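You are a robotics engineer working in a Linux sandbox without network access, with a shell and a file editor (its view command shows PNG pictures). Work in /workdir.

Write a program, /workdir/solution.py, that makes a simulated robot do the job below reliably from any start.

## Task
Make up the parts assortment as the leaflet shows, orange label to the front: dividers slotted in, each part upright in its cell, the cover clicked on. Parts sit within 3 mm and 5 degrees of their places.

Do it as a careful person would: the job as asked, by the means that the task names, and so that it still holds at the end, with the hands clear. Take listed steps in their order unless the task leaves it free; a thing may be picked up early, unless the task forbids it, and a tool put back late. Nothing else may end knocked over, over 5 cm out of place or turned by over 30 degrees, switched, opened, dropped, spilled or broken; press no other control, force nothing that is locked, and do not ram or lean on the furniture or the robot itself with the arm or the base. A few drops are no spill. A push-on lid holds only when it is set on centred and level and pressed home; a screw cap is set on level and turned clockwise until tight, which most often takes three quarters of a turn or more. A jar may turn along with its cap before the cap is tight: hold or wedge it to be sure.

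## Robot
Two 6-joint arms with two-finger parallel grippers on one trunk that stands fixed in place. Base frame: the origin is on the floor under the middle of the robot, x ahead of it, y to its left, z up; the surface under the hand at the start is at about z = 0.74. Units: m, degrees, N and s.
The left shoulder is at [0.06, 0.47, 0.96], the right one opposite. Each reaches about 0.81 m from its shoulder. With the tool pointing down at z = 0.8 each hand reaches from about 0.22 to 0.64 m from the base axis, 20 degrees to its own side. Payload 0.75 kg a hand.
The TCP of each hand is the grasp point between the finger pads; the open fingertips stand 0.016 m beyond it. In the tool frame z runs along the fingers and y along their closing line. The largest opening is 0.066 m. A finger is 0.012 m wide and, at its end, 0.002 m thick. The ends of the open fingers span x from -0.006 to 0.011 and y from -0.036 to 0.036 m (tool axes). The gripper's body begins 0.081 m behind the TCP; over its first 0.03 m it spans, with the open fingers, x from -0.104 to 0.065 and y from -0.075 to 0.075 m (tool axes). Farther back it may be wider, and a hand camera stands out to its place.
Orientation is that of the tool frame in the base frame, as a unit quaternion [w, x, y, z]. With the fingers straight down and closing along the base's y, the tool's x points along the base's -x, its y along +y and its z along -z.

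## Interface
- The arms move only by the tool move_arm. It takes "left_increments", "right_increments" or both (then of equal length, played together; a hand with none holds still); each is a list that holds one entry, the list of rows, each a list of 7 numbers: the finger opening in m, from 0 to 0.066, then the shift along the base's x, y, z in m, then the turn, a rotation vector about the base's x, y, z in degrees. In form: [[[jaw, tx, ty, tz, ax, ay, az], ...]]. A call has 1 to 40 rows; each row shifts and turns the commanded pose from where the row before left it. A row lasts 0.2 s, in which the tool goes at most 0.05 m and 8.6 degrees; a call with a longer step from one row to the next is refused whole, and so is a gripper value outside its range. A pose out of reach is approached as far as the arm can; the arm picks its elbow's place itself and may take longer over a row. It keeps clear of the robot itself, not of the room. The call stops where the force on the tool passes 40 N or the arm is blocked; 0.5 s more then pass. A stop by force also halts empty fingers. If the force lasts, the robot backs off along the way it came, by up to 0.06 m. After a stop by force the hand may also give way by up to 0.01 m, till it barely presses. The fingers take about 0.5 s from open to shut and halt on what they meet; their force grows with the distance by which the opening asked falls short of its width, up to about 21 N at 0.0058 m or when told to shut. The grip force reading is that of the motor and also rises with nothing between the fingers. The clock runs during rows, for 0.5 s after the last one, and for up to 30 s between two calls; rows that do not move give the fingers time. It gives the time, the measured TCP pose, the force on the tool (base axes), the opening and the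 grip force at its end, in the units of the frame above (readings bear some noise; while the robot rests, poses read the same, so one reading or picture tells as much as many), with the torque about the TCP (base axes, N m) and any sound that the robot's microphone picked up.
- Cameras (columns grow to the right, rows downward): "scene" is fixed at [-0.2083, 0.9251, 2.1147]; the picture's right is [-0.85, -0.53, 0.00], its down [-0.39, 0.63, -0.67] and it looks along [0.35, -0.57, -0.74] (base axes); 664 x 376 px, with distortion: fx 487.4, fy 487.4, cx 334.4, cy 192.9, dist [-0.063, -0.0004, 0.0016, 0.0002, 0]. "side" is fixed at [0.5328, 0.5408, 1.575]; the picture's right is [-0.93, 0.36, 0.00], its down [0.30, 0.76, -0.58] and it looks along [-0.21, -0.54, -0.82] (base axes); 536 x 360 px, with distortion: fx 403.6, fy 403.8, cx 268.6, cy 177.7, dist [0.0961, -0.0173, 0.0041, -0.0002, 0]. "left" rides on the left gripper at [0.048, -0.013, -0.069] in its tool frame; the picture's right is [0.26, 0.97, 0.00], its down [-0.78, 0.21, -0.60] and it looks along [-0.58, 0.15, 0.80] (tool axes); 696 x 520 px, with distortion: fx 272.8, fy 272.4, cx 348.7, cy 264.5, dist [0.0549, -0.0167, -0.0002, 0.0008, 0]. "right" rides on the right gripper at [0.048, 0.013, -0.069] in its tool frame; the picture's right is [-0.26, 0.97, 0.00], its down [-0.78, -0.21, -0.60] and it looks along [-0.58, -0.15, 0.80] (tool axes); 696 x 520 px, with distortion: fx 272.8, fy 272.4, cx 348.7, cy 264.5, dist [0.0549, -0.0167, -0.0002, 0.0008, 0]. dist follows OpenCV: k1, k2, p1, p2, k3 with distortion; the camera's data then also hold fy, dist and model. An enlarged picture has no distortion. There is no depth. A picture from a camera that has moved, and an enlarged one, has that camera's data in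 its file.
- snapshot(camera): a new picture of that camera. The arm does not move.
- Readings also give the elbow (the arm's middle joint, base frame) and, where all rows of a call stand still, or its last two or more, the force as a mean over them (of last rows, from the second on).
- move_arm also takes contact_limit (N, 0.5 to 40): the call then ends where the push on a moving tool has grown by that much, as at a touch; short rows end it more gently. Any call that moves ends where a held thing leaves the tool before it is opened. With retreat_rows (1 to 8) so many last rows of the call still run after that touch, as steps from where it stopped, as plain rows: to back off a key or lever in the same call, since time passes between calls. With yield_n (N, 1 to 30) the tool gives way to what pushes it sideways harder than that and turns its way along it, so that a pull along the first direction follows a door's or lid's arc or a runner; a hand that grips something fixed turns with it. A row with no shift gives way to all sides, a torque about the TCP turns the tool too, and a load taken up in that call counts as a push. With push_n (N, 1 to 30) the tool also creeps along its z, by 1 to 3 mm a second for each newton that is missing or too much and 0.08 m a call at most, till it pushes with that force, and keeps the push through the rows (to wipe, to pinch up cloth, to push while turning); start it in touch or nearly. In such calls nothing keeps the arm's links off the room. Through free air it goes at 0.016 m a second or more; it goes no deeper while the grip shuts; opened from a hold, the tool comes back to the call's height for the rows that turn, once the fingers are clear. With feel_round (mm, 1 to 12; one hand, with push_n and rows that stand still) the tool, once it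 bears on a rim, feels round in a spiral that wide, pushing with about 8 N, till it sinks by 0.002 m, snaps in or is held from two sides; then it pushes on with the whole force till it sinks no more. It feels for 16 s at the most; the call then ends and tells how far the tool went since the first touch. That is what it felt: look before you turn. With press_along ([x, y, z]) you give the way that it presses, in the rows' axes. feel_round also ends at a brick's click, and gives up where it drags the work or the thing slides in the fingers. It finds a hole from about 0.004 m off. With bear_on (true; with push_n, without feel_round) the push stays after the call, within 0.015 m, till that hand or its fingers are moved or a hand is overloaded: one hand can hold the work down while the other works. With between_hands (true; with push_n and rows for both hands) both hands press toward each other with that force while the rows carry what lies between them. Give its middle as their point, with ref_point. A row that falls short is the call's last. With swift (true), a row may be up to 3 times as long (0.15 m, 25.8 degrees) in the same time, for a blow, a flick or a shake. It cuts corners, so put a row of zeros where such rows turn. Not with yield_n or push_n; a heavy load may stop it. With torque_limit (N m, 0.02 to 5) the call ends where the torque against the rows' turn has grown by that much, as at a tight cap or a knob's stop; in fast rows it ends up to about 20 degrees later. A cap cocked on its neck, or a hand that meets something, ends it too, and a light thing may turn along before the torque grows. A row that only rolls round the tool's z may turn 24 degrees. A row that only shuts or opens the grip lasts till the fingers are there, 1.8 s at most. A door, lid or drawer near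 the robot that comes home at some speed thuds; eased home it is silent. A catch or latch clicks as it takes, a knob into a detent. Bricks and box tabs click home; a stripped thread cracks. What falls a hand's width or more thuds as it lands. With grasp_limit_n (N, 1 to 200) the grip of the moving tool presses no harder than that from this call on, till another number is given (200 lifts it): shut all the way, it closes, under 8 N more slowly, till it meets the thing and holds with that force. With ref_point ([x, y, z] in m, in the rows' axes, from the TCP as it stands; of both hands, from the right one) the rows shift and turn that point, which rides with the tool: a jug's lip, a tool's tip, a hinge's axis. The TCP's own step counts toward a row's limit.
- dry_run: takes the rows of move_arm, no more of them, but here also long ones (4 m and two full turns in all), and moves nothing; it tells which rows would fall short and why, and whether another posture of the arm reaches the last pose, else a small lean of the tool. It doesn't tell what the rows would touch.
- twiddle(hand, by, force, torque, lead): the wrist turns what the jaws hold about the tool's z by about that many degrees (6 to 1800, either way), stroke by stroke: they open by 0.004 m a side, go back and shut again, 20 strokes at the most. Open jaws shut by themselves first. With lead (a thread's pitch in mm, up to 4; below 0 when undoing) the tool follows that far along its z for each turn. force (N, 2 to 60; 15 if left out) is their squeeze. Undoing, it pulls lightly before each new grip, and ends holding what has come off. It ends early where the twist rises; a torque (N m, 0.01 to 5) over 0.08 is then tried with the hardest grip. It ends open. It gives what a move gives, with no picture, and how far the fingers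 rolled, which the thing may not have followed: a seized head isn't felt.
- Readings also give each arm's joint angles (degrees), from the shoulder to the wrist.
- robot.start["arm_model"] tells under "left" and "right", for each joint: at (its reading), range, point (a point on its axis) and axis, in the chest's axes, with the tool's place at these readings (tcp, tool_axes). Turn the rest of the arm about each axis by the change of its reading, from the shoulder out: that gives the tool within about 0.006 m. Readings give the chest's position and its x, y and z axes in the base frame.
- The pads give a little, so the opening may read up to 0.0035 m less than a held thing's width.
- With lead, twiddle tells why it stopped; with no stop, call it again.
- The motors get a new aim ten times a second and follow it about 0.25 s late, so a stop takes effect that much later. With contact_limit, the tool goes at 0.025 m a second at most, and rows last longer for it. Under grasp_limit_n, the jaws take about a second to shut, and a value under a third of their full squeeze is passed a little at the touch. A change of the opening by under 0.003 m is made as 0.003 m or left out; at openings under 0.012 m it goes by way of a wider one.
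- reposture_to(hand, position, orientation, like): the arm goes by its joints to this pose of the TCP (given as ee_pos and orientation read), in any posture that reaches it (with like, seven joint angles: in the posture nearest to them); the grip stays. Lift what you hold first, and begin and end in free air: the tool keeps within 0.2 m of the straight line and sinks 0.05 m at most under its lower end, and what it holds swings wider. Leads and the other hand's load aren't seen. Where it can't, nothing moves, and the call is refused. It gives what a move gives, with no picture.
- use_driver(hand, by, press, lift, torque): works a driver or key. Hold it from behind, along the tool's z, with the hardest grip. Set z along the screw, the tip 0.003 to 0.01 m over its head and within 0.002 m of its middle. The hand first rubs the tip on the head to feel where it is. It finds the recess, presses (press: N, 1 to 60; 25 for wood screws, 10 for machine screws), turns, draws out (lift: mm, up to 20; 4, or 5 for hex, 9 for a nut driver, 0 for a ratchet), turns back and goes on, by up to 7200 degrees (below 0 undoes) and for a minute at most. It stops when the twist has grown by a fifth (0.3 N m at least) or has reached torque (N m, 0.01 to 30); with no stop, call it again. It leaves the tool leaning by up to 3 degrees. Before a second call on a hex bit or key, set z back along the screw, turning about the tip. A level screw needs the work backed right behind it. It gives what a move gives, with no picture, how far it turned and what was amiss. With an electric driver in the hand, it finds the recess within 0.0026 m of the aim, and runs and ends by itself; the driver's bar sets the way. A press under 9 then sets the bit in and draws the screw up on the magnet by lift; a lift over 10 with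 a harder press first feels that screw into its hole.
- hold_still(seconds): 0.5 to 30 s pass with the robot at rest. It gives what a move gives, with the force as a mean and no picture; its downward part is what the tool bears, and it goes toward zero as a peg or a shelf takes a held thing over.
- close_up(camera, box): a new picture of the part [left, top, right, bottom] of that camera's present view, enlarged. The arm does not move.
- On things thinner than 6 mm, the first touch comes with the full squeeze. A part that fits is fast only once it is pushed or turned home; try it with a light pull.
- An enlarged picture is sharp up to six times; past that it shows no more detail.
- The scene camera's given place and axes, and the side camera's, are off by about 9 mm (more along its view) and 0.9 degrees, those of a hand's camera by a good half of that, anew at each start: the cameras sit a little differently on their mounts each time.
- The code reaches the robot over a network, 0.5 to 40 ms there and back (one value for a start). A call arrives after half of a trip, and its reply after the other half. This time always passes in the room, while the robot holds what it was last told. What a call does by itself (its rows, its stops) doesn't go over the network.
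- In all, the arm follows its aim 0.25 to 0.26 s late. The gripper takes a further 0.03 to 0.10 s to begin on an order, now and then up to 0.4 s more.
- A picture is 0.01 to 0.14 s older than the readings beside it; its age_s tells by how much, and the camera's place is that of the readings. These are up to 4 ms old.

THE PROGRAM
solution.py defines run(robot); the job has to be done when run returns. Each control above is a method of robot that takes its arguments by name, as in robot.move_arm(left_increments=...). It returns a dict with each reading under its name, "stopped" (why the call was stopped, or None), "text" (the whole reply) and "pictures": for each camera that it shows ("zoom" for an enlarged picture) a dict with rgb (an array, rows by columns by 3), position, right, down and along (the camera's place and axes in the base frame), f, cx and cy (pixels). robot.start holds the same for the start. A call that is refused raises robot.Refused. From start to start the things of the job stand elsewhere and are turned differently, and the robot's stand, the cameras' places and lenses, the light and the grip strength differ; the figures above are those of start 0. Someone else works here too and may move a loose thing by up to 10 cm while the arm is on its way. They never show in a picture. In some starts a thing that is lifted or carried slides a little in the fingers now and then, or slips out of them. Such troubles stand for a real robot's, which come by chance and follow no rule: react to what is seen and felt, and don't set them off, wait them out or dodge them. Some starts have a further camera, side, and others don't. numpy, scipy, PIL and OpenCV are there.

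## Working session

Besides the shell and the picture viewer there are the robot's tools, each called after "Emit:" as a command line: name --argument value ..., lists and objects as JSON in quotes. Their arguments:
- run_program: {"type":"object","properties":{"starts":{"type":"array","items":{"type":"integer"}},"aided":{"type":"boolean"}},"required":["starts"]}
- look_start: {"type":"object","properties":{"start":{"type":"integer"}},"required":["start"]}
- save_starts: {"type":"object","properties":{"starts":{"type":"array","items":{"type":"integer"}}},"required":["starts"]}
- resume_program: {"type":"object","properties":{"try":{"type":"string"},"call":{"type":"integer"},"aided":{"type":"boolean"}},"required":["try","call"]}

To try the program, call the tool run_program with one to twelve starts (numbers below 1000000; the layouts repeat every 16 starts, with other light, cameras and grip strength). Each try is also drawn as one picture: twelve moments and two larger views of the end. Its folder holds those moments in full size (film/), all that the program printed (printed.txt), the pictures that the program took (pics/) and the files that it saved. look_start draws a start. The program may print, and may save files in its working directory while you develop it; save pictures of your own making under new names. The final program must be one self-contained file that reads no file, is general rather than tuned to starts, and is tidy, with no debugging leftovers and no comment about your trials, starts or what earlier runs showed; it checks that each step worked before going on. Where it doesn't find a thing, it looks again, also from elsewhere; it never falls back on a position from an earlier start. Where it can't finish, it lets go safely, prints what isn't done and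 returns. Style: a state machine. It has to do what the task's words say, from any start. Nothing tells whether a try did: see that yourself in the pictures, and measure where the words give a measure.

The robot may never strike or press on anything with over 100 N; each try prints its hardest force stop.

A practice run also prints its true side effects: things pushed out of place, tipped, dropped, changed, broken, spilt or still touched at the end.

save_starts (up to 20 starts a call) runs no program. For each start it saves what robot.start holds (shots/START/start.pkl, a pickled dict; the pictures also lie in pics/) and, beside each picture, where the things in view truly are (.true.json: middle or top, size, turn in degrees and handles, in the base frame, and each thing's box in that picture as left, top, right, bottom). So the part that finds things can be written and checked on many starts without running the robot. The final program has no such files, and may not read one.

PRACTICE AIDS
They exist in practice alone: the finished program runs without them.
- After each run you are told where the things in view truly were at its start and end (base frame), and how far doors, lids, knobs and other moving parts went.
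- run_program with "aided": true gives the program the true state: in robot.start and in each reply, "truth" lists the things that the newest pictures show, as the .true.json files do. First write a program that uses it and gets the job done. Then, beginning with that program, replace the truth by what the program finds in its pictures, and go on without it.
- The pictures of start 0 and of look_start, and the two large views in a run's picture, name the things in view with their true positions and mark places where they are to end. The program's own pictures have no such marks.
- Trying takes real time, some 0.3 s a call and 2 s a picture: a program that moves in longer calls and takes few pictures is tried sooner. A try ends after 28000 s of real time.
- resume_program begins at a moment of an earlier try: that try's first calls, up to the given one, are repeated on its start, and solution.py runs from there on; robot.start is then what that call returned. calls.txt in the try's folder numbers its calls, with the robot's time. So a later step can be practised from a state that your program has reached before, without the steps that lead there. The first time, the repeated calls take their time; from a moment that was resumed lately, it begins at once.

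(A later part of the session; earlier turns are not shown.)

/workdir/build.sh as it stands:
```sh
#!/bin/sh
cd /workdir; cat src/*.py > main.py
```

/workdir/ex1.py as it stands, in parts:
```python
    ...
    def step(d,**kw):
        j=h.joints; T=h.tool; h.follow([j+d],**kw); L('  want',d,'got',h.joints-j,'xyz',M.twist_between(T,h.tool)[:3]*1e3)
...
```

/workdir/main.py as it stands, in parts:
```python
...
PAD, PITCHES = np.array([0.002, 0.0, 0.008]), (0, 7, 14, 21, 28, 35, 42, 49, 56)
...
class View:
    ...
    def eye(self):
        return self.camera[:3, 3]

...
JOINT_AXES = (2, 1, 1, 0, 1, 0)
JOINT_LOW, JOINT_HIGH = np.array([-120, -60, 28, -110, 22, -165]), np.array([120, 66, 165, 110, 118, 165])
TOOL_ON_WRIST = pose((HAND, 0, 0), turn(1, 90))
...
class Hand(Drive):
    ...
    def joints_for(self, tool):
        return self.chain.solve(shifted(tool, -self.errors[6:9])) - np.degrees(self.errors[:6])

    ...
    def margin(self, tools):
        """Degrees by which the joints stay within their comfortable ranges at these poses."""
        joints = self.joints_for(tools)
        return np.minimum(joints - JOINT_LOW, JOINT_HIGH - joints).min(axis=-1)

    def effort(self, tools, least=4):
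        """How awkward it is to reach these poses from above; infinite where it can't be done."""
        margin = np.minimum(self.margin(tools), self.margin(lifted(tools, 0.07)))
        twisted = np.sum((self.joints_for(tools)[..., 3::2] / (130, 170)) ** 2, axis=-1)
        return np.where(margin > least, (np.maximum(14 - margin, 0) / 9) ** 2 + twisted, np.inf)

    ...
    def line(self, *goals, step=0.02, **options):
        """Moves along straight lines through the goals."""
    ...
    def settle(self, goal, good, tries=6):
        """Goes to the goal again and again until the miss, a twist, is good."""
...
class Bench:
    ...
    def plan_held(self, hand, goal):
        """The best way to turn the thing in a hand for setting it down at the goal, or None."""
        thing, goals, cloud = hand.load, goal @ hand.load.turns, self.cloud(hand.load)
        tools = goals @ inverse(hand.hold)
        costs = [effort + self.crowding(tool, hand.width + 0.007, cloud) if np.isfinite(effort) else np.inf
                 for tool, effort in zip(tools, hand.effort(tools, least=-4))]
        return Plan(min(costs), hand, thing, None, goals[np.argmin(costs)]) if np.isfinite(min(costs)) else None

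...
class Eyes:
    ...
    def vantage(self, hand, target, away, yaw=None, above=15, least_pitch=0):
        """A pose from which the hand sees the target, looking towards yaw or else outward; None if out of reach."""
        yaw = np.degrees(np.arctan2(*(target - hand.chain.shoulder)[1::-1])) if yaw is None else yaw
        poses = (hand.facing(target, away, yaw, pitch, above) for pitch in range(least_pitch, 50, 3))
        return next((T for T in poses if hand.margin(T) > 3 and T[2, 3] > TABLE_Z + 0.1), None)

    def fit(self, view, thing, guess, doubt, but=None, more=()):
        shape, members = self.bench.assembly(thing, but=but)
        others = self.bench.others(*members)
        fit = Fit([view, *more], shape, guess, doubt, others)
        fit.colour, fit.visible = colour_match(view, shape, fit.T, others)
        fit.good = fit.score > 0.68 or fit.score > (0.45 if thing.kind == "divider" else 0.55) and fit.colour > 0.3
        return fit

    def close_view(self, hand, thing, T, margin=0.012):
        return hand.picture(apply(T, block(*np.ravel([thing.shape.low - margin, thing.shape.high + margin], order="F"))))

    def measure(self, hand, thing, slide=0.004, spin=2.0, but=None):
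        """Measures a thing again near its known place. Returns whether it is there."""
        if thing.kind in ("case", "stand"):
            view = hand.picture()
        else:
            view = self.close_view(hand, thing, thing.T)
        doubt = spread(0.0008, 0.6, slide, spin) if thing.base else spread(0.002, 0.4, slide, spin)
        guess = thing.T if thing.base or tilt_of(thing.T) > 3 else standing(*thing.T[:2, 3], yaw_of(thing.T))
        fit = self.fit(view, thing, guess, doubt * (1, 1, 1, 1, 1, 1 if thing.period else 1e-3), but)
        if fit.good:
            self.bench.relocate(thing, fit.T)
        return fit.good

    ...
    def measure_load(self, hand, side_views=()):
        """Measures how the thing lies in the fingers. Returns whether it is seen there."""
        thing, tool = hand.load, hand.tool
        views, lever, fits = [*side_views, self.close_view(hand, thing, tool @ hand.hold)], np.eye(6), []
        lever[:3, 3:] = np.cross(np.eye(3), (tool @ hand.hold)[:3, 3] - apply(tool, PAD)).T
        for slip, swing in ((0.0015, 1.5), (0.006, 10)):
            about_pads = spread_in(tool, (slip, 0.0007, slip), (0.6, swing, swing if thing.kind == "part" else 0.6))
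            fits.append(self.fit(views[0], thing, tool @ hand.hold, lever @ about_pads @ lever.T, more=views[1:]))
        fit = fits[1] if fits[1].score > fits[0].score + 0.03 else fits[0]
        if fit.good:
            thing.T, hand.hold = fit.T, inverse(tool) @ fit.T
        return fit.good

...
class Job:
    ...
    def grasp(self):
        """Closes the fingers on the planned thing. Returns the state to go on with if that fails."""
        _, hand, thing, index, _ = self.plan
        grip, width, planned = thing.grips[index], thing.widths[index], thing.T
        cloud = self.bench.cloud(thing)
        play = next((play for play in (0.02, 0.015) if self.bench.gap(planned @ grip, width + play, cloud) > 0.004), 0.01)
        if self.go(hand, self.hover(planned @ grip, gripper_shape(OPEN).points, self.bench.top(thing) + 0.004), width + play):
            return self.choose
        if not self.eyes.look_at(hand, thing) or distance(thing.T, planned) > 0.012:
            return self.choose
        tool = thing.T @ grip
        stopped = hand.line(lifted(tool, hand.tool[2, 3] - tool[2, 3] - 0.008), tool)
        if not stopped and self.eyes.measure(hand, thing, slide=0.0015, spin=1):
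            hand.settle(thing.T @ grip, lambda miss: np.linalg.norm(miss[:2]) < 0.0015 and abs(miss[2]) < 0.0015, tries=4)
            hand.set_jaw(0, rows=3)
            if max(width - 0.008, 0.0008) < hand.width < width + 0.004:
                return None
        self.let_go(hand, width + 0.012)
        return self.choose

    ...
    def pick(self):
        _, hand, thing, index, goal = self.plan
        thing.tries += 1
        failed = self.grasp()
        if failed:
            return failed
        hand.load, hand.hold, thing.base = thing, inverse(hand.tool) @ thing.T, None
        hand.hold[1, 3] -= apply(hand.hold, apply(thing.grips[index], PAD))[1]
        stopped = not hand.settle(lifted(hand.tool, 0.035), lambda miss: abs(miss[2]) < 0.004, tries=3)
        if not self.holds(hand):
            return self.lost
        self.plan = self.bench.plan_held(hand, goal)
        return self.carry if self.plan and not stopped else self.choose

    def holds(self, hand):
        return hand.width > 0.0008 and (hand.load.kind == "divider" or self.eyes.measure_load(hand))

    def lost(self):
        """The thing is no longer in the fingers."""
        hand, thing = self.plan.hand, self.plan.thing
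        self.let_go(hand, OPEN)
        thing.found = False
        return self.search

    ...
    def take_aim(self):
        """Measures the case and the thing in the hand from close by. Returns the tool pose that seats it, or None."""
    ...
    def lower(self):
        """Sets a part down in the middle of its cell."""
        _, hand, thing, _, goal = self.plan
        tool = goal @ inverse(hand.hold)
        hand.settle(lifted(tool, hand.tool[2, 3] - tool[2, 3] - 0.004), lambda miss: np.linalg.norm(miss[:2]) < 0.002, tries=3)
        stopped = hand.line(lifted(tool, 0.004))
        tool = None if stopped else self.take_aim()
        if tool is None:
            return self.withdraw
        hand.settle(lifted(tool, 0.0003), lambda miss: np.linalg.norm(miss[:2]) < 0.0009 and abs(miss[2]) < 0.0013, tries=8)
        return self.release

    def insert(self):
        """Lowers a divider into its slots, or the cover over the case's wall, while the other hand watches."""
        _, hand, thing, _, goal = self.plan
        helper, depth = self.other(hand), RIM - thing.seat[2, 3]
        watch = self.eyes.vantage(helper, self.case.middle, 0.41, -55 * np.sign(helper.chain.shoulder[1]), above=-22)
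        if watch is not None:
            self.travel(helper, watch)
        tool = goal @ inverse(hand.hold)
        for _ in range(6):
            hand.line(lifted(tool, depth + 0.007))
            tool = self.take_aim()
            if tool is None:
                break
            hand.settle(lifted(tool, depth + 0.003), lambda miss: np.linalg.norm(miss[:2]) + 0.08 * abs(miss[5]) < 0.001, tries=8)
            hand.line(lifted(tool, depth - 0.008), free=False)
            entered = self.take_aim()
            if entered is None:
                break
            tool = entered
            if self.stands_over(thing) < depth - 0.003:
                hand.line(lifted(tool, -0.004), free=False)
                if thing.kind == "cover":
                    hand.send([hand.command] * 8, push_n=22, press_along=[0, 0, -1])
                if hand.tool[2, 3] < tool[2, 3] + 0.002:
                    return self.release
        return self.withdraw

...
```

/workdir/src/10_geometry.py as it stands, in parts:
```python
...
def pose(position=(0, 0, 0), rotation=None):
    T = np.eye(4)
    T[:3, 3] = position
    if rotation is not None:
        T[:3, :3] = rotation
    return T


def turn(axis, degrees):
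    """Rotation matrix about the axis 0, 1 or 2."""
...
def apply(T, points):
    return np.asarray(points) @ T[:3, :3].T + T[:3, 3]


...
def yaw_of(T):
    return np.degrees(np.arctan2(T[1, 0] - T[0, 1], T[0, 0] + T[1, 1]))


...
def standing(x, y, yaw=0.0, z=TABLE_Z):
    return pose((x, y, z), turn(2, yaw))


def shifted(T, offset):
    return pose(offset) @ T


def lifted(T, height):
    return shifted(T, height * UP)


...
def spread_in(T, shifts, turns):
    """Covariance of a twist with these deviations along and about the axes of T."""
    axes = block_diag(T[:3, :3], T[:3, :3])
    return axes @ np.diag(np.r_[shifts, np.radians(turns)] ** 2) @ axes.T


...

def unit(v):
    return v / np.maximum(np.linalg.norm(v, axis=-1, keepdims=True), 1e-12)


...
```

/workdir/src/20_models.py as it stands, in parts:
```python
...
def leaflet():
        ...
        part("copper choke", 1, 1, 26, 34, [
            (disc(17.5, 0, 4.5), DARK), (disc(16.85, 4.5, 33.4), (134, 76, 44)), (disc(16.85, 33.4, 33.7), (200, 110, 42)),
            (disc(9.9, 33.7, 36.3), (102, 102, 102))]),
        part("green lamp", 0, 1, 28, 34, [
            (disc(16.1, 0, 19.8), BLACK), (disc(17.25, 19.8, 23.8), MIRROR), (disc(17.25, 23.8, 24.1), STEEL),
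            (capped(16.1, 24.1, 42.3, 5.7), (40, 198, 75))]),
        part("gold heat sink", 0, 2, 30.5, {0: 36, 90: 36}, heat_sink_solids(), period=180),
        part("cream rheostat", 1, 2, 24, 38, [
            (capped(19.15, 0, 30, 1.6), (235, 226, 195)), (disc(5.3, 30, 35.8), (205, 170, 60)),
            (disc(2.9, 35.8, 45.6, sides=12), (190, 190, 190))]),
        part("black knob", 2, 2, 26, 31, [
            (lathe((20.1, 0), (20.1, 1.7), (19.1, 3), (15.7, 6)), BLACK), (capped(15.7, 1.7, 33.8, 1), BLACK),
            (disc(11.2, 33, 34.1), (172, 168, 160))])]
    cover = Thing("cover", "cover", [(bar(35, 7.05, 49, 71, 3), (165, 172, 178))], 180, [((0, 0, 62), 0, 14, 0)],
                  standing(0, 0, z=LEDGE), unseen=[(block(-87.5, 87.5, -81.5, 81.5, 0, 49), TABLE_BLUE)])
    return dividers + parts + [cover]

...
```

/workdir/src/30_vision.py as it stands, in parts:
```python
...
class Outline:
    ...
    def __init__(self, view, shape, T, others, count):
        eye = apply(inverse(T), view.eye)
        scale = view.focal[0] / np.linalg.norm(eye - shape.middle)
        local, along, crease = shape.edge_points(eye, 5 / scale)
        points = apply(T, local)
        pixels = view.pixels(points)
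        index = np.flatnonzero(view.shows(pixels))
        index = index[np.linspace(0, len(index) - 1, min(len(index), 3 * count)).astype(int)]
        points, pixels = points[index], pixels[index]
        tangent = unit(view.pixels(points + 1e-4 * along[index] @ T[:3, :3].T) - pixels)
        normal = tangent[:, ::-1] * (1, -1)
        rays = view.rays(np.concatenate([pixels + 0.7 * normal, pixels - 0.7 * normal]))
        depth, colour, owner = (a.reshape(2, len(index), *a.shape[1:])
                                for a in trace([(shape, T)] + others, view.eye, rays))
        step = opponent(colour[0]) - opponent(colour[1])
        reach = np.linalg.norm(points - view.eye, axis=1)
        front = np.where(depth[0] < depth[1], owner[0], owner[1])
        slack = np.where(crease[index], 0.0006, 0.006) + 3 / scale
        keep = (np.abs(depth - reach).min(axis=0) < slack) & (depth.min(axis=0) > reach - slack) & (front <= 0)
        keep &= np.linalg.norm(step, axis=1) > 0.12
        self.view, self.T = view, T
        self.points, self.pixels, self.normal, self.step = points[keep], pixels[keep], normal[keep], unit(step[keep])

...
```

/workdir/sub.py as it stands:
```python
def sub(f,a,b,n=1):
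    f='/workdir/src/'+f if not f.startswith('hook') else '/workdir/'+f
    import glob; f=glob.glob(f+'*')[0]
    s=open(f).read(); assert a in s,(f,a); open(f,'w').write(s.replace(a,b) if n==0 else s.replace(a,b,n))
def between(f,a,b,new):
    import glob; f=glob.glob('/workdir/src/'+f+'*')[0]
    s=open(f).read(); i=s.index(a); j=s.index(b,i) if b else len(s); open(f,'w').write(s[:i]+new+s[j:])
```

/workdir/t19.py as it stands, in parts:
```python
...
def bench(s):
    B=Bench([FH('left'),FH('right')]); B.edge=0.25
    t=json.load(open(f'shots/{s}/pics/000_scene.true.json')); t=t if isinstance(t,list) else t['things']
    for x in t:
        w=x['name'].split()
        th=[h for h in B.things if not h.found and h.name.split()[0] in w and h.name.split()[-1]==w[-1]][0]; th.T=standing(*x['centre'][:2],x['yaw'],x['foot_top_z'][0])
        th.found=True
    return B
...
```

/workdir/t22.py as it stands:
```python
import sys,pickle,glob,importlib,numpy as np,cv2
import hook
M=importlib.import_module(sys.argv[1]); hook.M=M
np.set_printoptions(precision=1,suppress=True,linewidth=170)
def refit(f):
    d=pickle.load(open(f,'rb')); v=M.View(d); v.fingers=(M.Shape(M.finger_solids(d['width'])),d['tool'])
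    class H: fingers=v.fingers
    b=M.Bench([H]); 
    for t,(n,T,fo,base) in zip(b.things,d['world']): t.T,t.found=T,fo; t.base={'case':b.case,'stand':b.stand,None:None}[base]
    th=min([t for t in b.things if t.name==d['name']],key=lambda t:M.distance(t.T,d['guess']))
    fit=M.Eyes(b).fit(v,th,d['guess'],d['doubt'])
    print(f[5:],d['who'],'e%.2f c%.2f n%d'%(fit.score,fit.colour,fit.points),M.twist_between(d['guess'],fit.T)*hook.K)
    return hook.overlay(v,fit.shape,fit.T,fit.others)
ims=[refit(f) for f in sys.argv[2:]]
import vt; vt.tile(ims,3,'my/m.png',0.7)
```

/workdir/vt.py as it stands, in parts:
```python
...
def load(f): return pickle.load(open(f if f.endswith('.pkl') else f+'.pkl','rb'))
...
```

View /workdir/my/m.png

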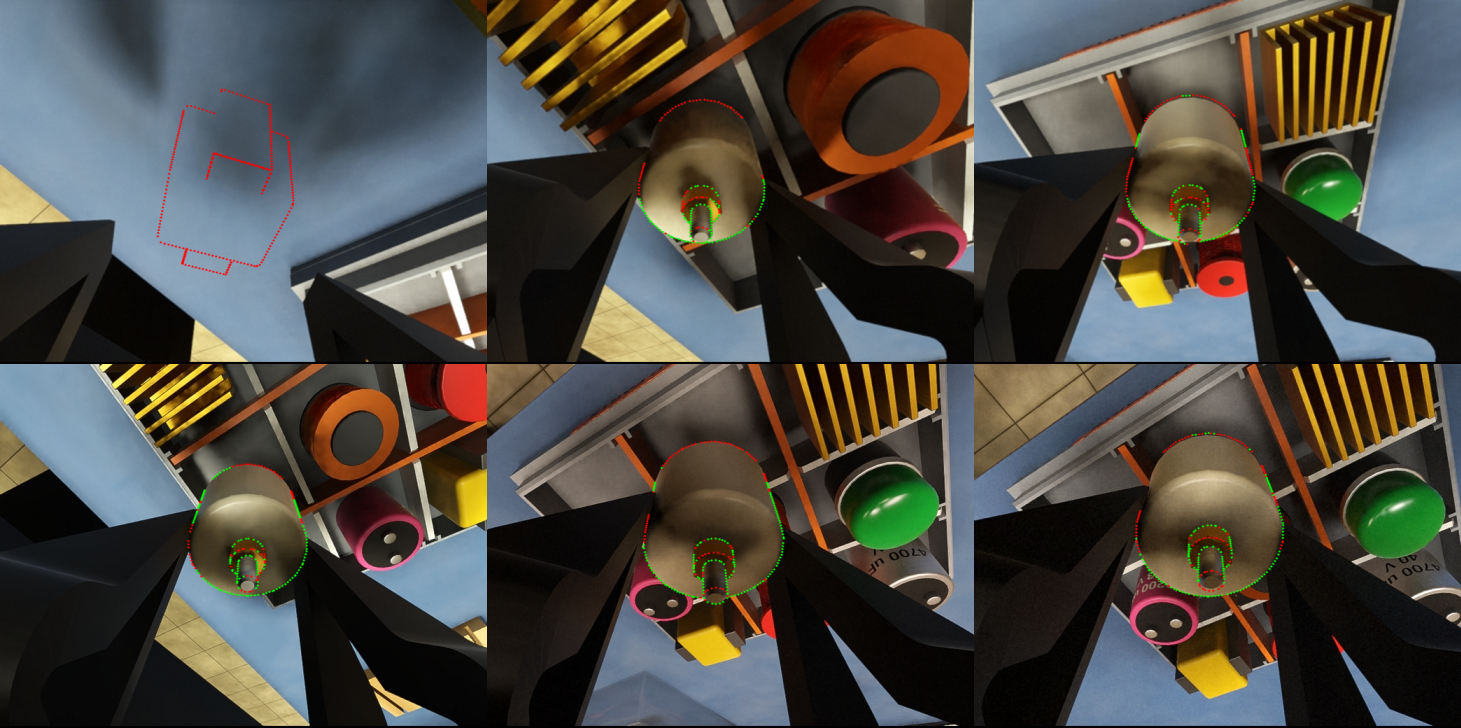

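```bash
cd /workdir; cat > e.py <<'E'
from sub import *
sub('30','''        self.view, self.T = view, T
''','''        step[:, 0] -= np.clip(0.85 * step[:, 0], -0.35, 0.35)  # shadows make small steps in brightness unsure
        self.view, self.T = view, T
''')
sub('20','(235, 226, 195)','(235, 224, 186)')
E
python3 e.py; sh build.sh; python3 t22.py main runs/021*/dbg/*cream.pkl; ls runs/0*/dbg/*.pkl | sed 's/.*_//' | sort | uniq -c; ls -d runs/0*/dbg | tr '\n' ' '
```

```text
021_start2/dbg/460_cream.pkl measure_load e0.56 c0.29 n227 [-0.6 -1.  -0.5 -0.5  0.1 -0.5]
021_start2/dbg/464_cream.pkl measure_load e0.56 c0.39 n227 [-0.1  0.9  1.1  0.5  0.9 -5.6]
021_start3/dbg/782_cream.pkl measure_load e0.67 c0.36 n196 [ 0.3 -1.3 -0.   0.4 -1.1 -0.6]
021_start8/dbg/449_cream.pkl measure_load e0.67 c0.44 n245 [-0.1 -0.  -0.6 -0.  -0.2 -2.6]
021_start9/dbg/614_cream.pkl measure_load e0.68 c0.46 n253 [ 0.3  0.3  0.6  0.1  0.1 -1.4]
     33 case.pkl
      5 cream.pkl
      1 pink.pkl
      1 silver.pkl
     22 white.pkl
      2 yellow.pkl
runs/017_start2/dbg runs/017_start3/dbg runs/018_start12/dbg runs/018_start2/dbg runs/018_start3/dbg runs/018_start9/dbg runs/019_start2/dbg runs/019_start9/dbg runs/020_start2/dbg runs/020_start9/dbg runs/021_start2/dbg runs/021_start3/dbg runs/021_start8/dbg runs/021_start9/dbg 
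```

```bash
cd /workdir; cat t19.py; df -h /workdir | tail -1; du -sh runs
```

```text
from vt import *
import json,types
class FH(Hand):
    def __init__(s,side): s.side=side; s.chain=Chain((0.06,0.47 if side=='left' else -0.47,0.96)); s.errors=np.zeros(15); s.load=None
def bench(s):
    B=Bench([FH('left'),FH('right')]); B.edge=0.25
    t=json.load(open(f'shots/{s}/pics/000_scene.true.json')); t=t if isinstance(t,list) else t['things']
    for x in t:
        w=x['name'].split()
        th=[h for h in B.things if not h.found and h.name.split()[0] in w and h.name.split()[-1]==w[-1]][0]; th.T=standing(*x['centre'][:2],x['yaw'],x['foot_top_z'][0])
        th.found=True
    return B
def show(p): return '-' if p is None else '%s%d:%.1f'%(p.hand.side[0],PITCHES[p.grip%len(PITCHES)],p.cost)
if __name__=='__main__':
  for s in map(int,sys.argv[1:]) if sys.argv[1:] else range(16):
    B=bench(s); t0=time.time(); out=[]
    for it in range(10):
        if abs(wrap(yaw_of(B.case.T)+90))<6 and B.strain(B.case.T,B.steps).max()<3: break
        path,inway=B.route(B.steps)
        if path is None: out.append('NOROUTE'); break
        if inway:
            th=inway[0]; p=B.plan_aside(th,path,path[-1]@th.seat); out.append('park %s %s'%(th.name.split()[0],show(p)))
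            if p is None: break
            th.T=p.goal; continue
        p,part=B.stroke(path); out.append('drag %s %d'%(show(p),len(part or [])))
        if p is None: break
        B.case.T=p.goal
    out.append('case %s'%B.case.T[:2,3].round(3)); t1=time.time()
    for th in B.steps:
        g=B.case.T@th.seat; p=B.plan(th,g)
        if p is None or p.cost>5:
            q=B.plan_aside(th,[],g) if th.kind!='divider' else None; out.append('(%s %s via %s)'%(th.name.split()[0],show(p),show(q)))
        else: out.append(show(p))
        th.T=g
    print(s,*out,'%.0fs %.0fs'%(t1-t0,time.time()-t1),flush=True)
/dev/vda        252G  4.0G   78G   5% /
2.5G	runs
```

```bash
cd /workdir; cat > t23.py <<'E'
from t19 import *
for s,name in ((6,'gold'),(11,'black')):
    B=bench(s); th=[t for t in B.things if t.name.startswith(name)][0]; B.case.T=standing(.335,.015,-90)
    for t in B.steps[:B.steps.index(th)]: t.T=B.case.T@t.seat
    cloud=B.cloud(th)
    print(s,th.T[:3,3],yaw_of(th.T))
    for h in B.hands:
        tk=th.T@th.grips; e=h.effort(tk); m=np.minimum(h.margin(tk),h.margin(lifted(tk,0.07)))
        for k in np.argsort(-m)[:5]: print(h.side,np.linalg.norm(th.T[:2,3]-h.chain.shoulder[:2]).round(3),PITCHES[k%9],e[k].round(1),m[k].round(1),th.costs[k].round(1),h.joints_for(tk[k]).round(0),'gap %.3f'%B.gap(tk[k],th.widths[k]+.01,cloud))
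E
python3 t23.py
```

```text
6 [0.727 0.202 0.74 ] 114.00000000000001
left 0.719 56 inf 0.9 11.5 [-16.  65.  53. -70.  23.  83.] gap 0.010
left 0.719 56 inf 0.2 11.5 [-28.  66.  52.  69.  25. -83.] gap 0.010
left 0.719 49 inf -0.3 10.7 [-17.  66.  47. -44.  28.  58.] gap 0.021
left 0.719 49 inf -1.0 10.7 [-28.  67.  45.  45.  30. -60.] gap 0.021
left 0.719 42 inf -3.9 10.0 [-17.  70.  36. -27.  38.  40.] gap 0.025
right 0.947 0 inf -16.7 8.0 [ 45.  78.  11.   0.  91. -45.] gap 0.026
right 0.947 7 inf -16.7 8.1 [ 44.  78.  11.   5.  86. -46.] gap 0.026
right 0.947 14 inf -16.7 8.2 [ 43.  78.  11.  10.  81. -48.] gap 0.025
right 0.947 21 inf -16.7 8.5 [ 42.  78.  11.  16.  76. -50.] gap 0.025
right 0.947 28 inf -16.7 8.9 [ 41.  79.  11.  22.  72. -53.] gap 0.025
11 [ 0.612 -0.013  0.74 ] 83.0
left 0.733 49 inf -2.7 2.7 [-42.  68.  44.  12.  19. -15.] gap 0.016
left 0.733 49 inf -2.9 2.7 [-38.  69.  42. -27.  23.  34.] gap 0.016
left 0.733 56 inf -3.4 3.5 [-47.  69.  45.  61.  23. -73.] gap 0.005
left 0.733 49 inf -5.7 2.7 [-46.  72.  37.  37.  31. -49.] gap 0.016
left 0.733 56 inf -6.6 3.5 [-34.  73.  38. -59.  32.  75.] gap 0.005
right 0.717 49 inf 0.8 2.7 [ 44.  65.  50. -43.  24.  54.] gap 0.016
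right 0.717 42 inf 0.1 2.0 [40. 66. 45. -3. 27.  4.] gap 0.018
right 0.717 49 inf -1.4 2.7 [ 36.  64.  51.  39.  21. -48.] gap 0.000
right 0.717 42 inf -1.4 2.0 [ 36.  67.  42.  21.  32. -31.] gap 0.008
right 0.717 42 inf -2.3 2.0 [ 43.  68.  40. -25.  34.  36.] gap 0.020
```

```bash
cd /workdir; python3 -c "
import pickle
d=pickle.load(open('shots/0/start.pkl','rb'))
m=d['arm_model']['left']
print([ (j['range']) for j in (m['joints'] if isinstance(m,dict) else m)])
"
```

```text
Traceback (most recent call last):
  File "<string>", line 5, in <module>
    print([ (j['range']) for j in (m['joints'] if isinstance(m,dict) else m)])
                                   ~^^^^^^^^^^
KeyError: 'joints'
```

```bash
cd /workdir; python3 -c "
import pickle
d=pickle.load(open('shots/0/start.pkl','rb'))
print(str(d['arm_model']['left'])[:900])
"
```

```text
{'at': [61.95, 27.87, 0.0, 49.15, 0.05, 104.27, 61.67], 'range': [[-175.0, 175.0], [-104.0, 70.0], [0.0, 0.0], [2.0, 178.0], [-175.0, 175.0], [-105.0, 126.0], [-175.0, 175.0]], 'point': [[0.06, 0.47, -0.048], [0.06, 0.47, 0.0], [0.06, 0.47, 0.0], [0.1507, 0.2998, 0.2374], [0.2424, 0.1278, 0.2823], [0.2882, 0.0418, 0.3047], [0.287, 0.0438, 0.2]], 'axis': [[0.0, 0.0, -1.0], [0.8825, 0.4703, 0.0], [0.0, 0.0, 0.0], [0.8825, 0.4703, 0.0], [-0.4583, 0.86, -0.2245], [0.8826, 0.4702, -0.0008], [0.0113, -0.0195, 0.9997]], 'slides': [False, False, False, False, False, False, False], 'tcp': [0.286, 0.0457, 0.105], 'tool_axes': [[-0.9999, 0.0041, 0.0106], [0.0043, 0.9998, 0.0195], [-0.0105, 0.0195, -0.9998]]}
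```

```bash
cd /workdir; cat > e.py <<'E'
from sub import *
sub('40','np.array([-120, -60, 28, -110, 22, -165]), np.array([120, 66, 165, 110, 118, 165])','np.array([-124, -64, 24, -114, 15, -169]), np.array([124, 70, 169, 114, 122, 169])')
sub('50','def effort(self, tools, least=4)','def effort(self, tools, least=2)')
sub('50','np.maximum(14 - margin, 0) / 9','np.maximum(18 - margin, 0) / 9')
sub('60','least=-4','least=0')
sub('70','hand.margin(T) > 3 ','hand.margin(T) > 8 ')
E
python3 e.py; sh build.sh; python3 t23.py | grep -v inf; (python3 t19.py 0 1 2 3 4 5 6 7 > my/a.txt & python3 t19.py 8 9 10 11 12 13 14 15 > my/b.txt; wait; cat my/a.txt my/b.txt)
```

```text
6 [0.727 0.202 0.74 ] 114.00000000000001
left 0.719 56 2.7 4.9 11.5 [-16.  65.  53. -70.  23.  83.] gap 0.010
left 0.719 56 2.9 4.2 11.5 [-28.  66.  52.  69.  25. -83.] gap 0.010
left 0.719 49 2.8 3.7 10.7 [-17.  66.  47. -44.  28.  58.] gap 0.021
left 0.719 49 3.0 3.0 10.7 [-28.  67.  45.  45.  30. -60.] gap 0.021
11 [ 0.612 -0.013  0.74 ] 83.0
left 0.733 49 3.1 2.1 2.7 [-42.  68.  44.  12.  19. -15.] gap 0.016
right 0.717 49 2.1 5.5 2.7 [ 36.  64.  51.  39.  21. -48.] gap 0.000
right 0.717 49 2.4 4.8 2.7 [ 44.  65.  50. -43.  24.  54.] gap 0.016
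right 0.717 42 2.4 4.1 2.0 [40. 66. 45. -3. 27.  4.] gap 0.018
right 0.717 56 3.1 3.6 3.5 [ 45.  64.  56. -74.  19.  85.] gap 0.005
right 0.717 42 3.0 2.6 2.0 [ 36.  67.  42.  21.  32. -31.] gap 0.008
0 park yellow l21:2.3 drag r0:-7.7 31 case [0.345 0.   ] r0:2.3 r0:1.8 r0:1.9 r0:2.6 l21:3.4 l7:1.5 l14:0.8 l7:1.4 r0:1.4 l28:2.7 l0:1.4 (cream r28:5.3 via r35:5.9) l7:1.1 r0:0.2 4s 29s
1 park yellow l21:3.3 park pink l0:0.5 park black l0:0.1 drag l0:-7.6 31 case [0.345 0.   ] r0:2.1 r0:1.8 r0:1.8 r0:2.5 l21:3.4 l28:2.4 l0:0.8 l7:1.5 (copper r35:5.1 via r35:4.5) l0:1.2 l0:1.4 l7:2.3 l7:1.1 r0:0.2 9s 17s
2 drag r7:-6.9 31 case [0.345 0.   ] r0:2.3 r0:1.8 r0:1.8 r0:2.5 l21:3.6 r28:3.9 l14:0.7 l14:1.6 l0:1.4 l14:1.5 l0:1.3 l0:2.7 l7:1.6 r0:0.2 2s 6s
3 drag r0:-7.7 31 case [0.345 0.   ] r0:2.1 r0:1.8 r0:1.9 r0:2.5 l21:3.2 r35:4.2 l0:0.8 l14:1.7 l0:1.4 l0:1.2 l7:2.0 l0:2.2 l21:2.6 r0:0.2 4s 6s
4 park red l21:1.3 park silver l0:0.1 drag r7:-7.5 31 case [0.345 0.   ] r0:2.0 r0:1.7 r0:1.8 r0:2.5 l21:3.4 l7:1.4 l0:0.8 l14:1.4 r0:1.4 l0:1.2 l0:1.3 l0:2.2 l7:1.1 r0:0.2 6s 6s
5 park silver l0:0.5 park pink l0:0.2 drag l0:-7.7 31 case [0.345 0.015] r7:2.3 r0:1.7 r0:1.8 r14:2.7 l21:3.3 l0:1.6 l0:0.8 l7:1.0 l0:1.5 l0:1.2 l0:1.4 (cream - via l35:5.4) l21:2.4 r0:0.1 6s 23s
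6 park cream l0:0.0 drag r0:-7.0 31 case [0.345 0.   ] r0:2.4 r0:1.9 r0:1.9 r7:2.5 r28:4.7 r14:1.5 r35:4.5 l14:1.6 l0:1.4 l0:1.2 (gold - via l49:15.6) l0:2.2 l14:1.7 r0:0.2 4s 4s
7 park pink l0:0.5 park copper l28:1.6 drag l0:-7.6 31 case [0.345 0.   ] r0:2.0 r0:1.7 r0:1.8 r0:2.5 l21:3.0 l7:1.4 l35:4.0 l7:1.5 l0:1.4 l0:1.2 l0:1.3 l0:2.2 l7:1.5 r14:0.4 3s 3s
8 drag r0:-7.7 31 case [0.345 0.   ] r0:2.1 r0:1.8 r0:1.9 r0:2.6 l21:3.5 l21:1.9 l0:0.8 l14:1.3 l21:2.1 l0:1.4 l0:1.3 l7:2.3 r35:4.4 r0:0.2 3s 5s
9 drag r0:-5.3 31 case [ 0.345 -0.045] r0:2.0 r0:1.9 r0:2.0 r0:2.0 (yellow l28:5.6 via l0:5.0) l14:2.0 l14:0.7 l28:3.9 l21:2.0 l14:1.4 l0:1.5 l7:2.4 l14:2.6 r0:0.2 3s 7s
10 park green l7:0.2 park gold l0:0.1 drag r0:-7.7 31 case [0.345 0.   ] r0:2.3 r0:1.9 r0:1.9 r0:2.6 l35:4.2 l7:1.6 l14:0.6 l14:1.3 l0:1.4 l0:1.2 l0:1.3 l0:2.2 l14:1.7 r0:0.2 6s 5s
11 park pink l0:0.7 drag l0:-7.7 31 case [0.345 0.   ] r0:2.1 r0:1.8 r0:1.9 r0:2.6 (yellow l21:5.1 via l0:3.8) l7:1.4 l0:0.7 l7:1.6 l0:1.4 l7:1.4 l0:1.4 l21:4.1 (black r42:6.8 via l49:7.7) r0:0.4 5s 18s
12 park yellow l0:2.2 drag r0:-7.7 31 case [ 0.345 -0.045] r0:1.8 r0:1.7 r0:1.8 r0:1.8 r28:4.5 l28:2.0 l14:0.6 l28:2.1 l14:2.3 l0:1.2 l14:2.0 l14:2.9 l14:2.6 r0:0.2 5s 3s
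13 drag r0:-7.7 31 case [ 0.345 -0.03 ] r0:1.7 r0:1.7 r0:1.8 r0:1.8 (yellow r49:9.0 via r49:12.1) l14:1.5 l7:0.8 l21:2.0 l7:1.8 l0:1.2 l0:1.5 l0:2.3 l28:3.4 r0:0.0 3s 7s
14 park copper l21:1.5 drag l0:-7.0 31 case [0.345 0.   ] r0:2.0 r0:1.7 r0:1.8 r7:2.4 r14:2.7 l7:1.7 l21:1.6 l14:1.4 l0:1.4 (green r28:5.6 via r35:6.3) l0:1.6 l21:3.5 l7:1.1 r7:0.3 5s 18s
15 park black l0:0.3 drag r0:-7.7 31 case [ 0.345 -0.015] r0:2.2 r0:1.9 r0:2.0 r0:2.2 (yellow l49:13.5 via l49:15.1) l14:1.5 l14:0.6 l28:3.2 r28:3.8 (green l42:5.8 via l42:5.2) l0:1.4 r28:4.9 l7:1.4 r0:0.3 3s 17s
```

```bash
cd /workdir; cat > e.py <<'E'
from sub import *
sub('70','''        fit.good = fit.score > 0.68 or fit.score > (0.45 if thing.kind == "divider" else 0.55) and fit.colour > 0.3
''','''        fit.good = fit.score > 0.68 or fit.score > {"divider": 0.45, "part": 0.5}.get(thing.kind, 0.55) and fit.colour > 0.22
''')
between('70','        views, lever, fits = [*side_views','        if fit.good:\n            thing.T, hand.hold','''        views = [*side_views, self.close_view(hand, thing, tool @ hand.hold)]

        def fit_round(turned, slip, swing):
            guess, lever = tool @ pose(PAD, turn(1, turned)) @ pose(-PAD) @ hand.hold, np.eye(6)
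            lever[:3, 3:] = np.cross(np.eye(3), guess[:3, 3] - apply(tool, PAD)).T
            doubt = spread_in(tool, (slip, 0.0007, slip), (0.6, swing, swing if thing.kind == "part" else 0.6))
            return self.fit(views[0], thing, guess, lever @ doubt @ lever.T, more=views[1:])

        fit = fit_round(0, 0.0015, 1.5)
        for turned in (0, 25, -25, 50, -50):
            if not turned or not fit.good:
                slipped = fit_round(turned, 0.006, 10)
                fit = slipped if slipped.score > fit.score + 0.03 else fit
''')
between('80','    def holds(self, hand):','    def lost(self):','''    def holds(self, hand):
        """Whether the thing is still in the fingers; notes how it lies there."""
        if hand.width > 0.0008 and hand.load.kind != "divider":
            self.eyes.measure_load(hand)
        return hand.width > 0.0008

''')
between('80','        for _ in range(6):\n            hand.line(lifted(tool, depth + 0.007))','            entered = self.take_aim()','''        for attempt in range(6):
            hand.line(lifted(tool, depth + 0.007))
            tool = self.take_aim()
            if tool is None:
                break
            inward = unit((hand.chain.shoulder - tool[:3, 3]) * (1, 1, 0))  # a blocked arm gives way outward
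            aim = shifted(tool, 0.0005 * inward + 0.0008 * bool(attempt) * turn(2, 137 * (attempt - 1)) @ inward)
            hand.settle(lifted(aim, depth + 0.0025), near(0.001, 0.0025, lever=0.08), tries=8)
            hand.line(lifted(aim, depth - 0.008), step=0.0015, free=False)
''')
sub('80','lambda miss: np.linalg.norm(miss[:2]) < 0.0015 and abs(miss[2]) < 0.0015','near(0.0015, 0.0015)')
sub('80','lambda miss: abs(miss[2]) < 0.004','near(0.01, 0.004)')
sub('80','lambda miss: np.linalg.norm(miss[:2]) < 0.002,','near(0.002, 0.01),')
sub('80','lambda miss: np.linalg.norm(miss[:2]) < 0.0009 and abs(miss[2]) < 0.0013','near(0.0009, 0.0013)')
sub('10','def unit(v):','''def near(across, upward, lever=0.0):
    """A test of whether a twist is small; its turn about z counts as a shift at the end of the lever."""
    return lambda miss: np.linalg.norm(miss[:2]) + lever * abs(miss[5]) < across and abs(miss[2]) < upward


def unit(v):''')
E
python3 e.py; sh build.sh; python3 -c "import main"; cat solution.py
```

```text
import sys; sys.path.insert(0,'/workdir')
from hook import run
```

Emit:
run_program --starts '[2,3,8]' --aided true

```text
start 2: the program ran to its end; ended at 609 s after 455 calls; force stops 0; side effects: none; picture: runs/023_start2/film.png
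truly, at the start (base frame, m): grey assortment case middle [0.361, -0.029, 0.752], turned 115.0 degrees; long white divider middle [0.269, -0.294, 0.754], turned -95.0 degrees; long white divider middle [0.302, -0.297, 0.754], turned -95.0 degrees; short orange divider middle [0.335, -0.299, 0.754], turned -95.0 degrees; short orange divider middle [0.367, -0.302, 0.754], turned -95.0 degrees; silver capacitor middle [0.48, 0.301, 0.763], turned 156.0 degrees; red wire spool middle [0.572, -0.032, 0.758], turned 74.0 degrees; yellow transformer middle [0.267, 0.154, 0.759], turned -143.0 degrees; green pilot lamp middle [0.625, 0.244, 0.761], turned -10.0 degrees; copper choke middle [0.457, 0.147, 0.758], turned -130.0 degrees; pink capacitor middle [0.503, 0.229, 0.761], turned 27.0 degrees; gold heat sink middle [0.359, 0.156, 0.757], turned -141.0 degrees; cream rheostat middle [0.256, 0.297, 0.763], turned -168.0 degrees; fluted black knob middle [0.642, 0.346, 0.757], turned 173.0 degrees; clear cover middle [0.489, -0.305, 0.775], turned -85.0 degrees; divider stand middle [0.318, -0.298, 0.745], turned -95.0 degrees
truly, at the end (base frame, m): grey assortment case middle [0.334, 0.004, 0.752], turned -87.0 degrees; long white divider middle [0.36, 0.004, 0.754], turned -87.0 degrees; long white divider middle [0.309, 0.002, 0.754], turned -87.0 degrees; short orange divider middle [0.335, -0.024, 0.754], turned -177.0 degrees; short orange divider middle [0.333, 0.031, 0.754], turned -177.0 degrees; silver capacitor middle [0.381, 0.059, 0.767], turned 93.0 degrees; red wire spool middle [0.386, 0.004, 0.762], turned 167.0 degrees; yellow transformer middle [0.387, -0.048, 0.763], turned -87.0 degrees; green pilot lamp middle [0.334, 0.052, 0.767], turned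 19.0 degrees; copper choke middle [0.334, 0.002, 0.762], turned -111.0 degrees; pink capacitor middle [0.337, -0.052, 0.765], turned 92.0 degrees; gold heat sink middle [0.359, 0.156, 0.757], turned -141.0 degrees; cream rheostat middle [0.256, 0.297, 0.763], turned -168.0 degrees; fluted black knob middle [0.642, 0.346, 0.757], turned 173.0 degrees; clear cover middle [0.489, -0.305, 0.775], turned -85.0 degrees; divider stand middle [0.314, -0.298, 0.745], turned -95.0 degrees
Stopped because not found: green lamp.
Not done: green lamp, gold heat sink, cream rheostat, black knob, cover

start 3: the program ran to its end; ended at 231 s after 215 calls; force stops 0; side effects: none; picture: runs/023_start3/film.png
truly, at the start (base frame, m): grey assortment case middle [0.421, -0.034, 0.752], turned -95.0 degrees; long white divider middle [0.29, -0.276, 0.754], turned -76.0 degrees; long white divider middle [0.322, -0.268, 0.754], turned -76.0 degrees; short orange divider middle [0.354, -0.26, 0.754], turned -76.0 degrees; short orange divider middle [0.386, -0.252, 0.754], turned -76.0 degrees; silver capacitor middle [0.381, 0.392, 0.763], turned 3.0 degrees; red wire spool middle [0.578, -0.032, 0.758], turned -172.0 degrees; yellow transformer middle [0.488, 0.132, 0.759], turned 91.0 degrees; green pilot lamp middle [0.328, 0.25, 0.761], turned 145.0 degrees; copper choke middle [0.513, 0.205, 0.758], turned 143.0 degrees; pink capacitor middle [0.596, 0.298, 0.761], turned 21.0 degrees; gold heat sink middle [0.243, 0.169, 0.757], turned -65.0 degrees; cream rheostat middle [0.349, 0.131, 0.763], turned -31.0 degrees; fluted black knob middle [0.588, 0.101, 0.757], turned -110.0 degrees; clear cover middle [0.531, -0.252, 0.775], turned -96.0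 degrees; divider stand middle [0.338, -0.264, 0.745], turned -76.0 degrees
truly, at the end (base frame, m): grey assortment case middle [0.421, -0.034, 0.752], turned -95.0 degrees; long white divider middle [0.29, -0.276, 0.754], turned -76.0 degrees; long white divider middle [0.322, -0.268, 0.754], turned -76.0 degrees; short orange divider middle [0.354, -0.26, 0.754], turned -76.0 degrees; short orange divider middle [0.386, -0.252, 0.754], turned -76.0 degrees; silver capacitor middle [0.381, 0.392, 0.763], turned 3.0 degrees; red wire spool middle [0.578, -0.032, 0.758], turned -172.0 degrees; yellow transformer middle [0.488, 0.132, 0.759], turned 91.0 degrees; green pilot lamp middle [0.328, 0.25, 0.761], turned 145.0 degrees; copper choke middle [0.513, 0.205, 0.758], turned 143.0 degrees; pink capacitor middle [0.596, 0.298, 0.761], turned 21.0 degrees; gold heat sink middle [0.243, 0.169, 0.757], turned -65.0 degrees; cream rheostat middle [0.349, 0.131, 0.763], turned -31.0 degrees; fluted black knob middle [0.588, 0.101, 0.757], turned -110.0 degrees; clear cover middle [0.531, -0.252, 0.775], turned -96.0 degrees; divider stand middle [0.338, -0.264, 0.745], turned -76.0 degrees
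Stopped because not found: cover.
Not done: white divider, white divider, orange divider, orange divider, yellow transformer, red spool, silver capacitor, pink capacitor, copper choke, green lamp, gold heat sink, cream rheostat, black knob, cover

start 8: the program ran to its end; ended at 917 s after 745 calls; force stops 0; side effects: none; picture: runs/023_start8/film.png
truly, at the start (base frame, m): grey assortment case middle [0.408, 0.044, 0.752], turned -164.0 degrees; long white divider middle [0.311, -0.247, 0.754], turned -60.0 degrees; long white divider middle [0.339, -0.23, 0.754], turned -60.0 degrees; short orange divider middle [0.368, -0.214, 0.754], turned -60.0 degrees; short orange divider middle [0.397, -0.198, 0.754], turned -60.0 degrees; silver capacitor middle [0.522, 0.373, 0.763], turned -165.0 degrees; red wire spool middle [0.562, 0.084, 0.758], turned -51.0 degrees; yellow transformer middle [0.46, 0.393, 0.759], turned 101.0 degrees; green pilot lamp middle [0.328, 0.466, 0.761], turned 52.0 degrees; copper choke middle [0.601, 0.156, 0.758], turned 102.0 degrees; pink capacitor middle [0.567, 0.238, 0.761], turned 104.0 degrees; gold heat sink middle [0.398, 0.299, 0.757], turned -146.0 degrees; cream rheostat middle [0.605, 0.344, 0.763], turned 144.0 degrees; fluted black knob middle [0.571, -0.012, 0.757], turned 88.0 degrees; clear cover middle [0.542, -0.229, 0.775], turned -84.0 degrees; divider stand middle [0.354, -0.222, 0.745], turned -60.0 degrees
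truly, at the end (base frame, m): grey assortment case middle [0.342, -0.006, 0.752], turned -91.0 degrees; long white divider middle [0.367, -0.007, 0.754], turned -91.0 degrees; long white divider middle [0.316, -0.005, 0.754], turned -91.0 degrees; short orange divider middle [0.341, -0.033, 0.754], turned 179.0 degrees; short orange divider middle [0.343, 0.021, 0.754], turned 179.0 degrees; silver capacitor middle [0.394, 0.048, 0.767], turned 90.0 degrees; red wire spool middle [0.392, -0.007, 0.762], turned -36.0 degrees; yellow transformer middle [0.391, -0.06, 0.763], turned 89.0 degrees; green pilot lamp middle [0.342, 0.049, 0.765], turned 50.0 degrees; copper choke middle [0.341, -0.007, 0.762], turned 54.0 degrees; pink capacitor middle [0.341, -0.061, 0.765], turned 88.0 degrees; gold heat sink middle [0.291, 0.05, 0.761], turned 89.0 degrees; cream rheostat middle [0.29, -0.006, 0.767], turned 109.0 degrees; fluted black knob middle [0.29, -0.06, 0.761], turned -148.0 degrees; clear cover middle [0.542, -0.229, 0.775], turned -84.0 degrees; divider stand middle [0.35, -0.225, 0.745], turned -61.0 degrees
Stopped because the cream rheostat can't be reached.
Not done: cream rheostat, cover
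```

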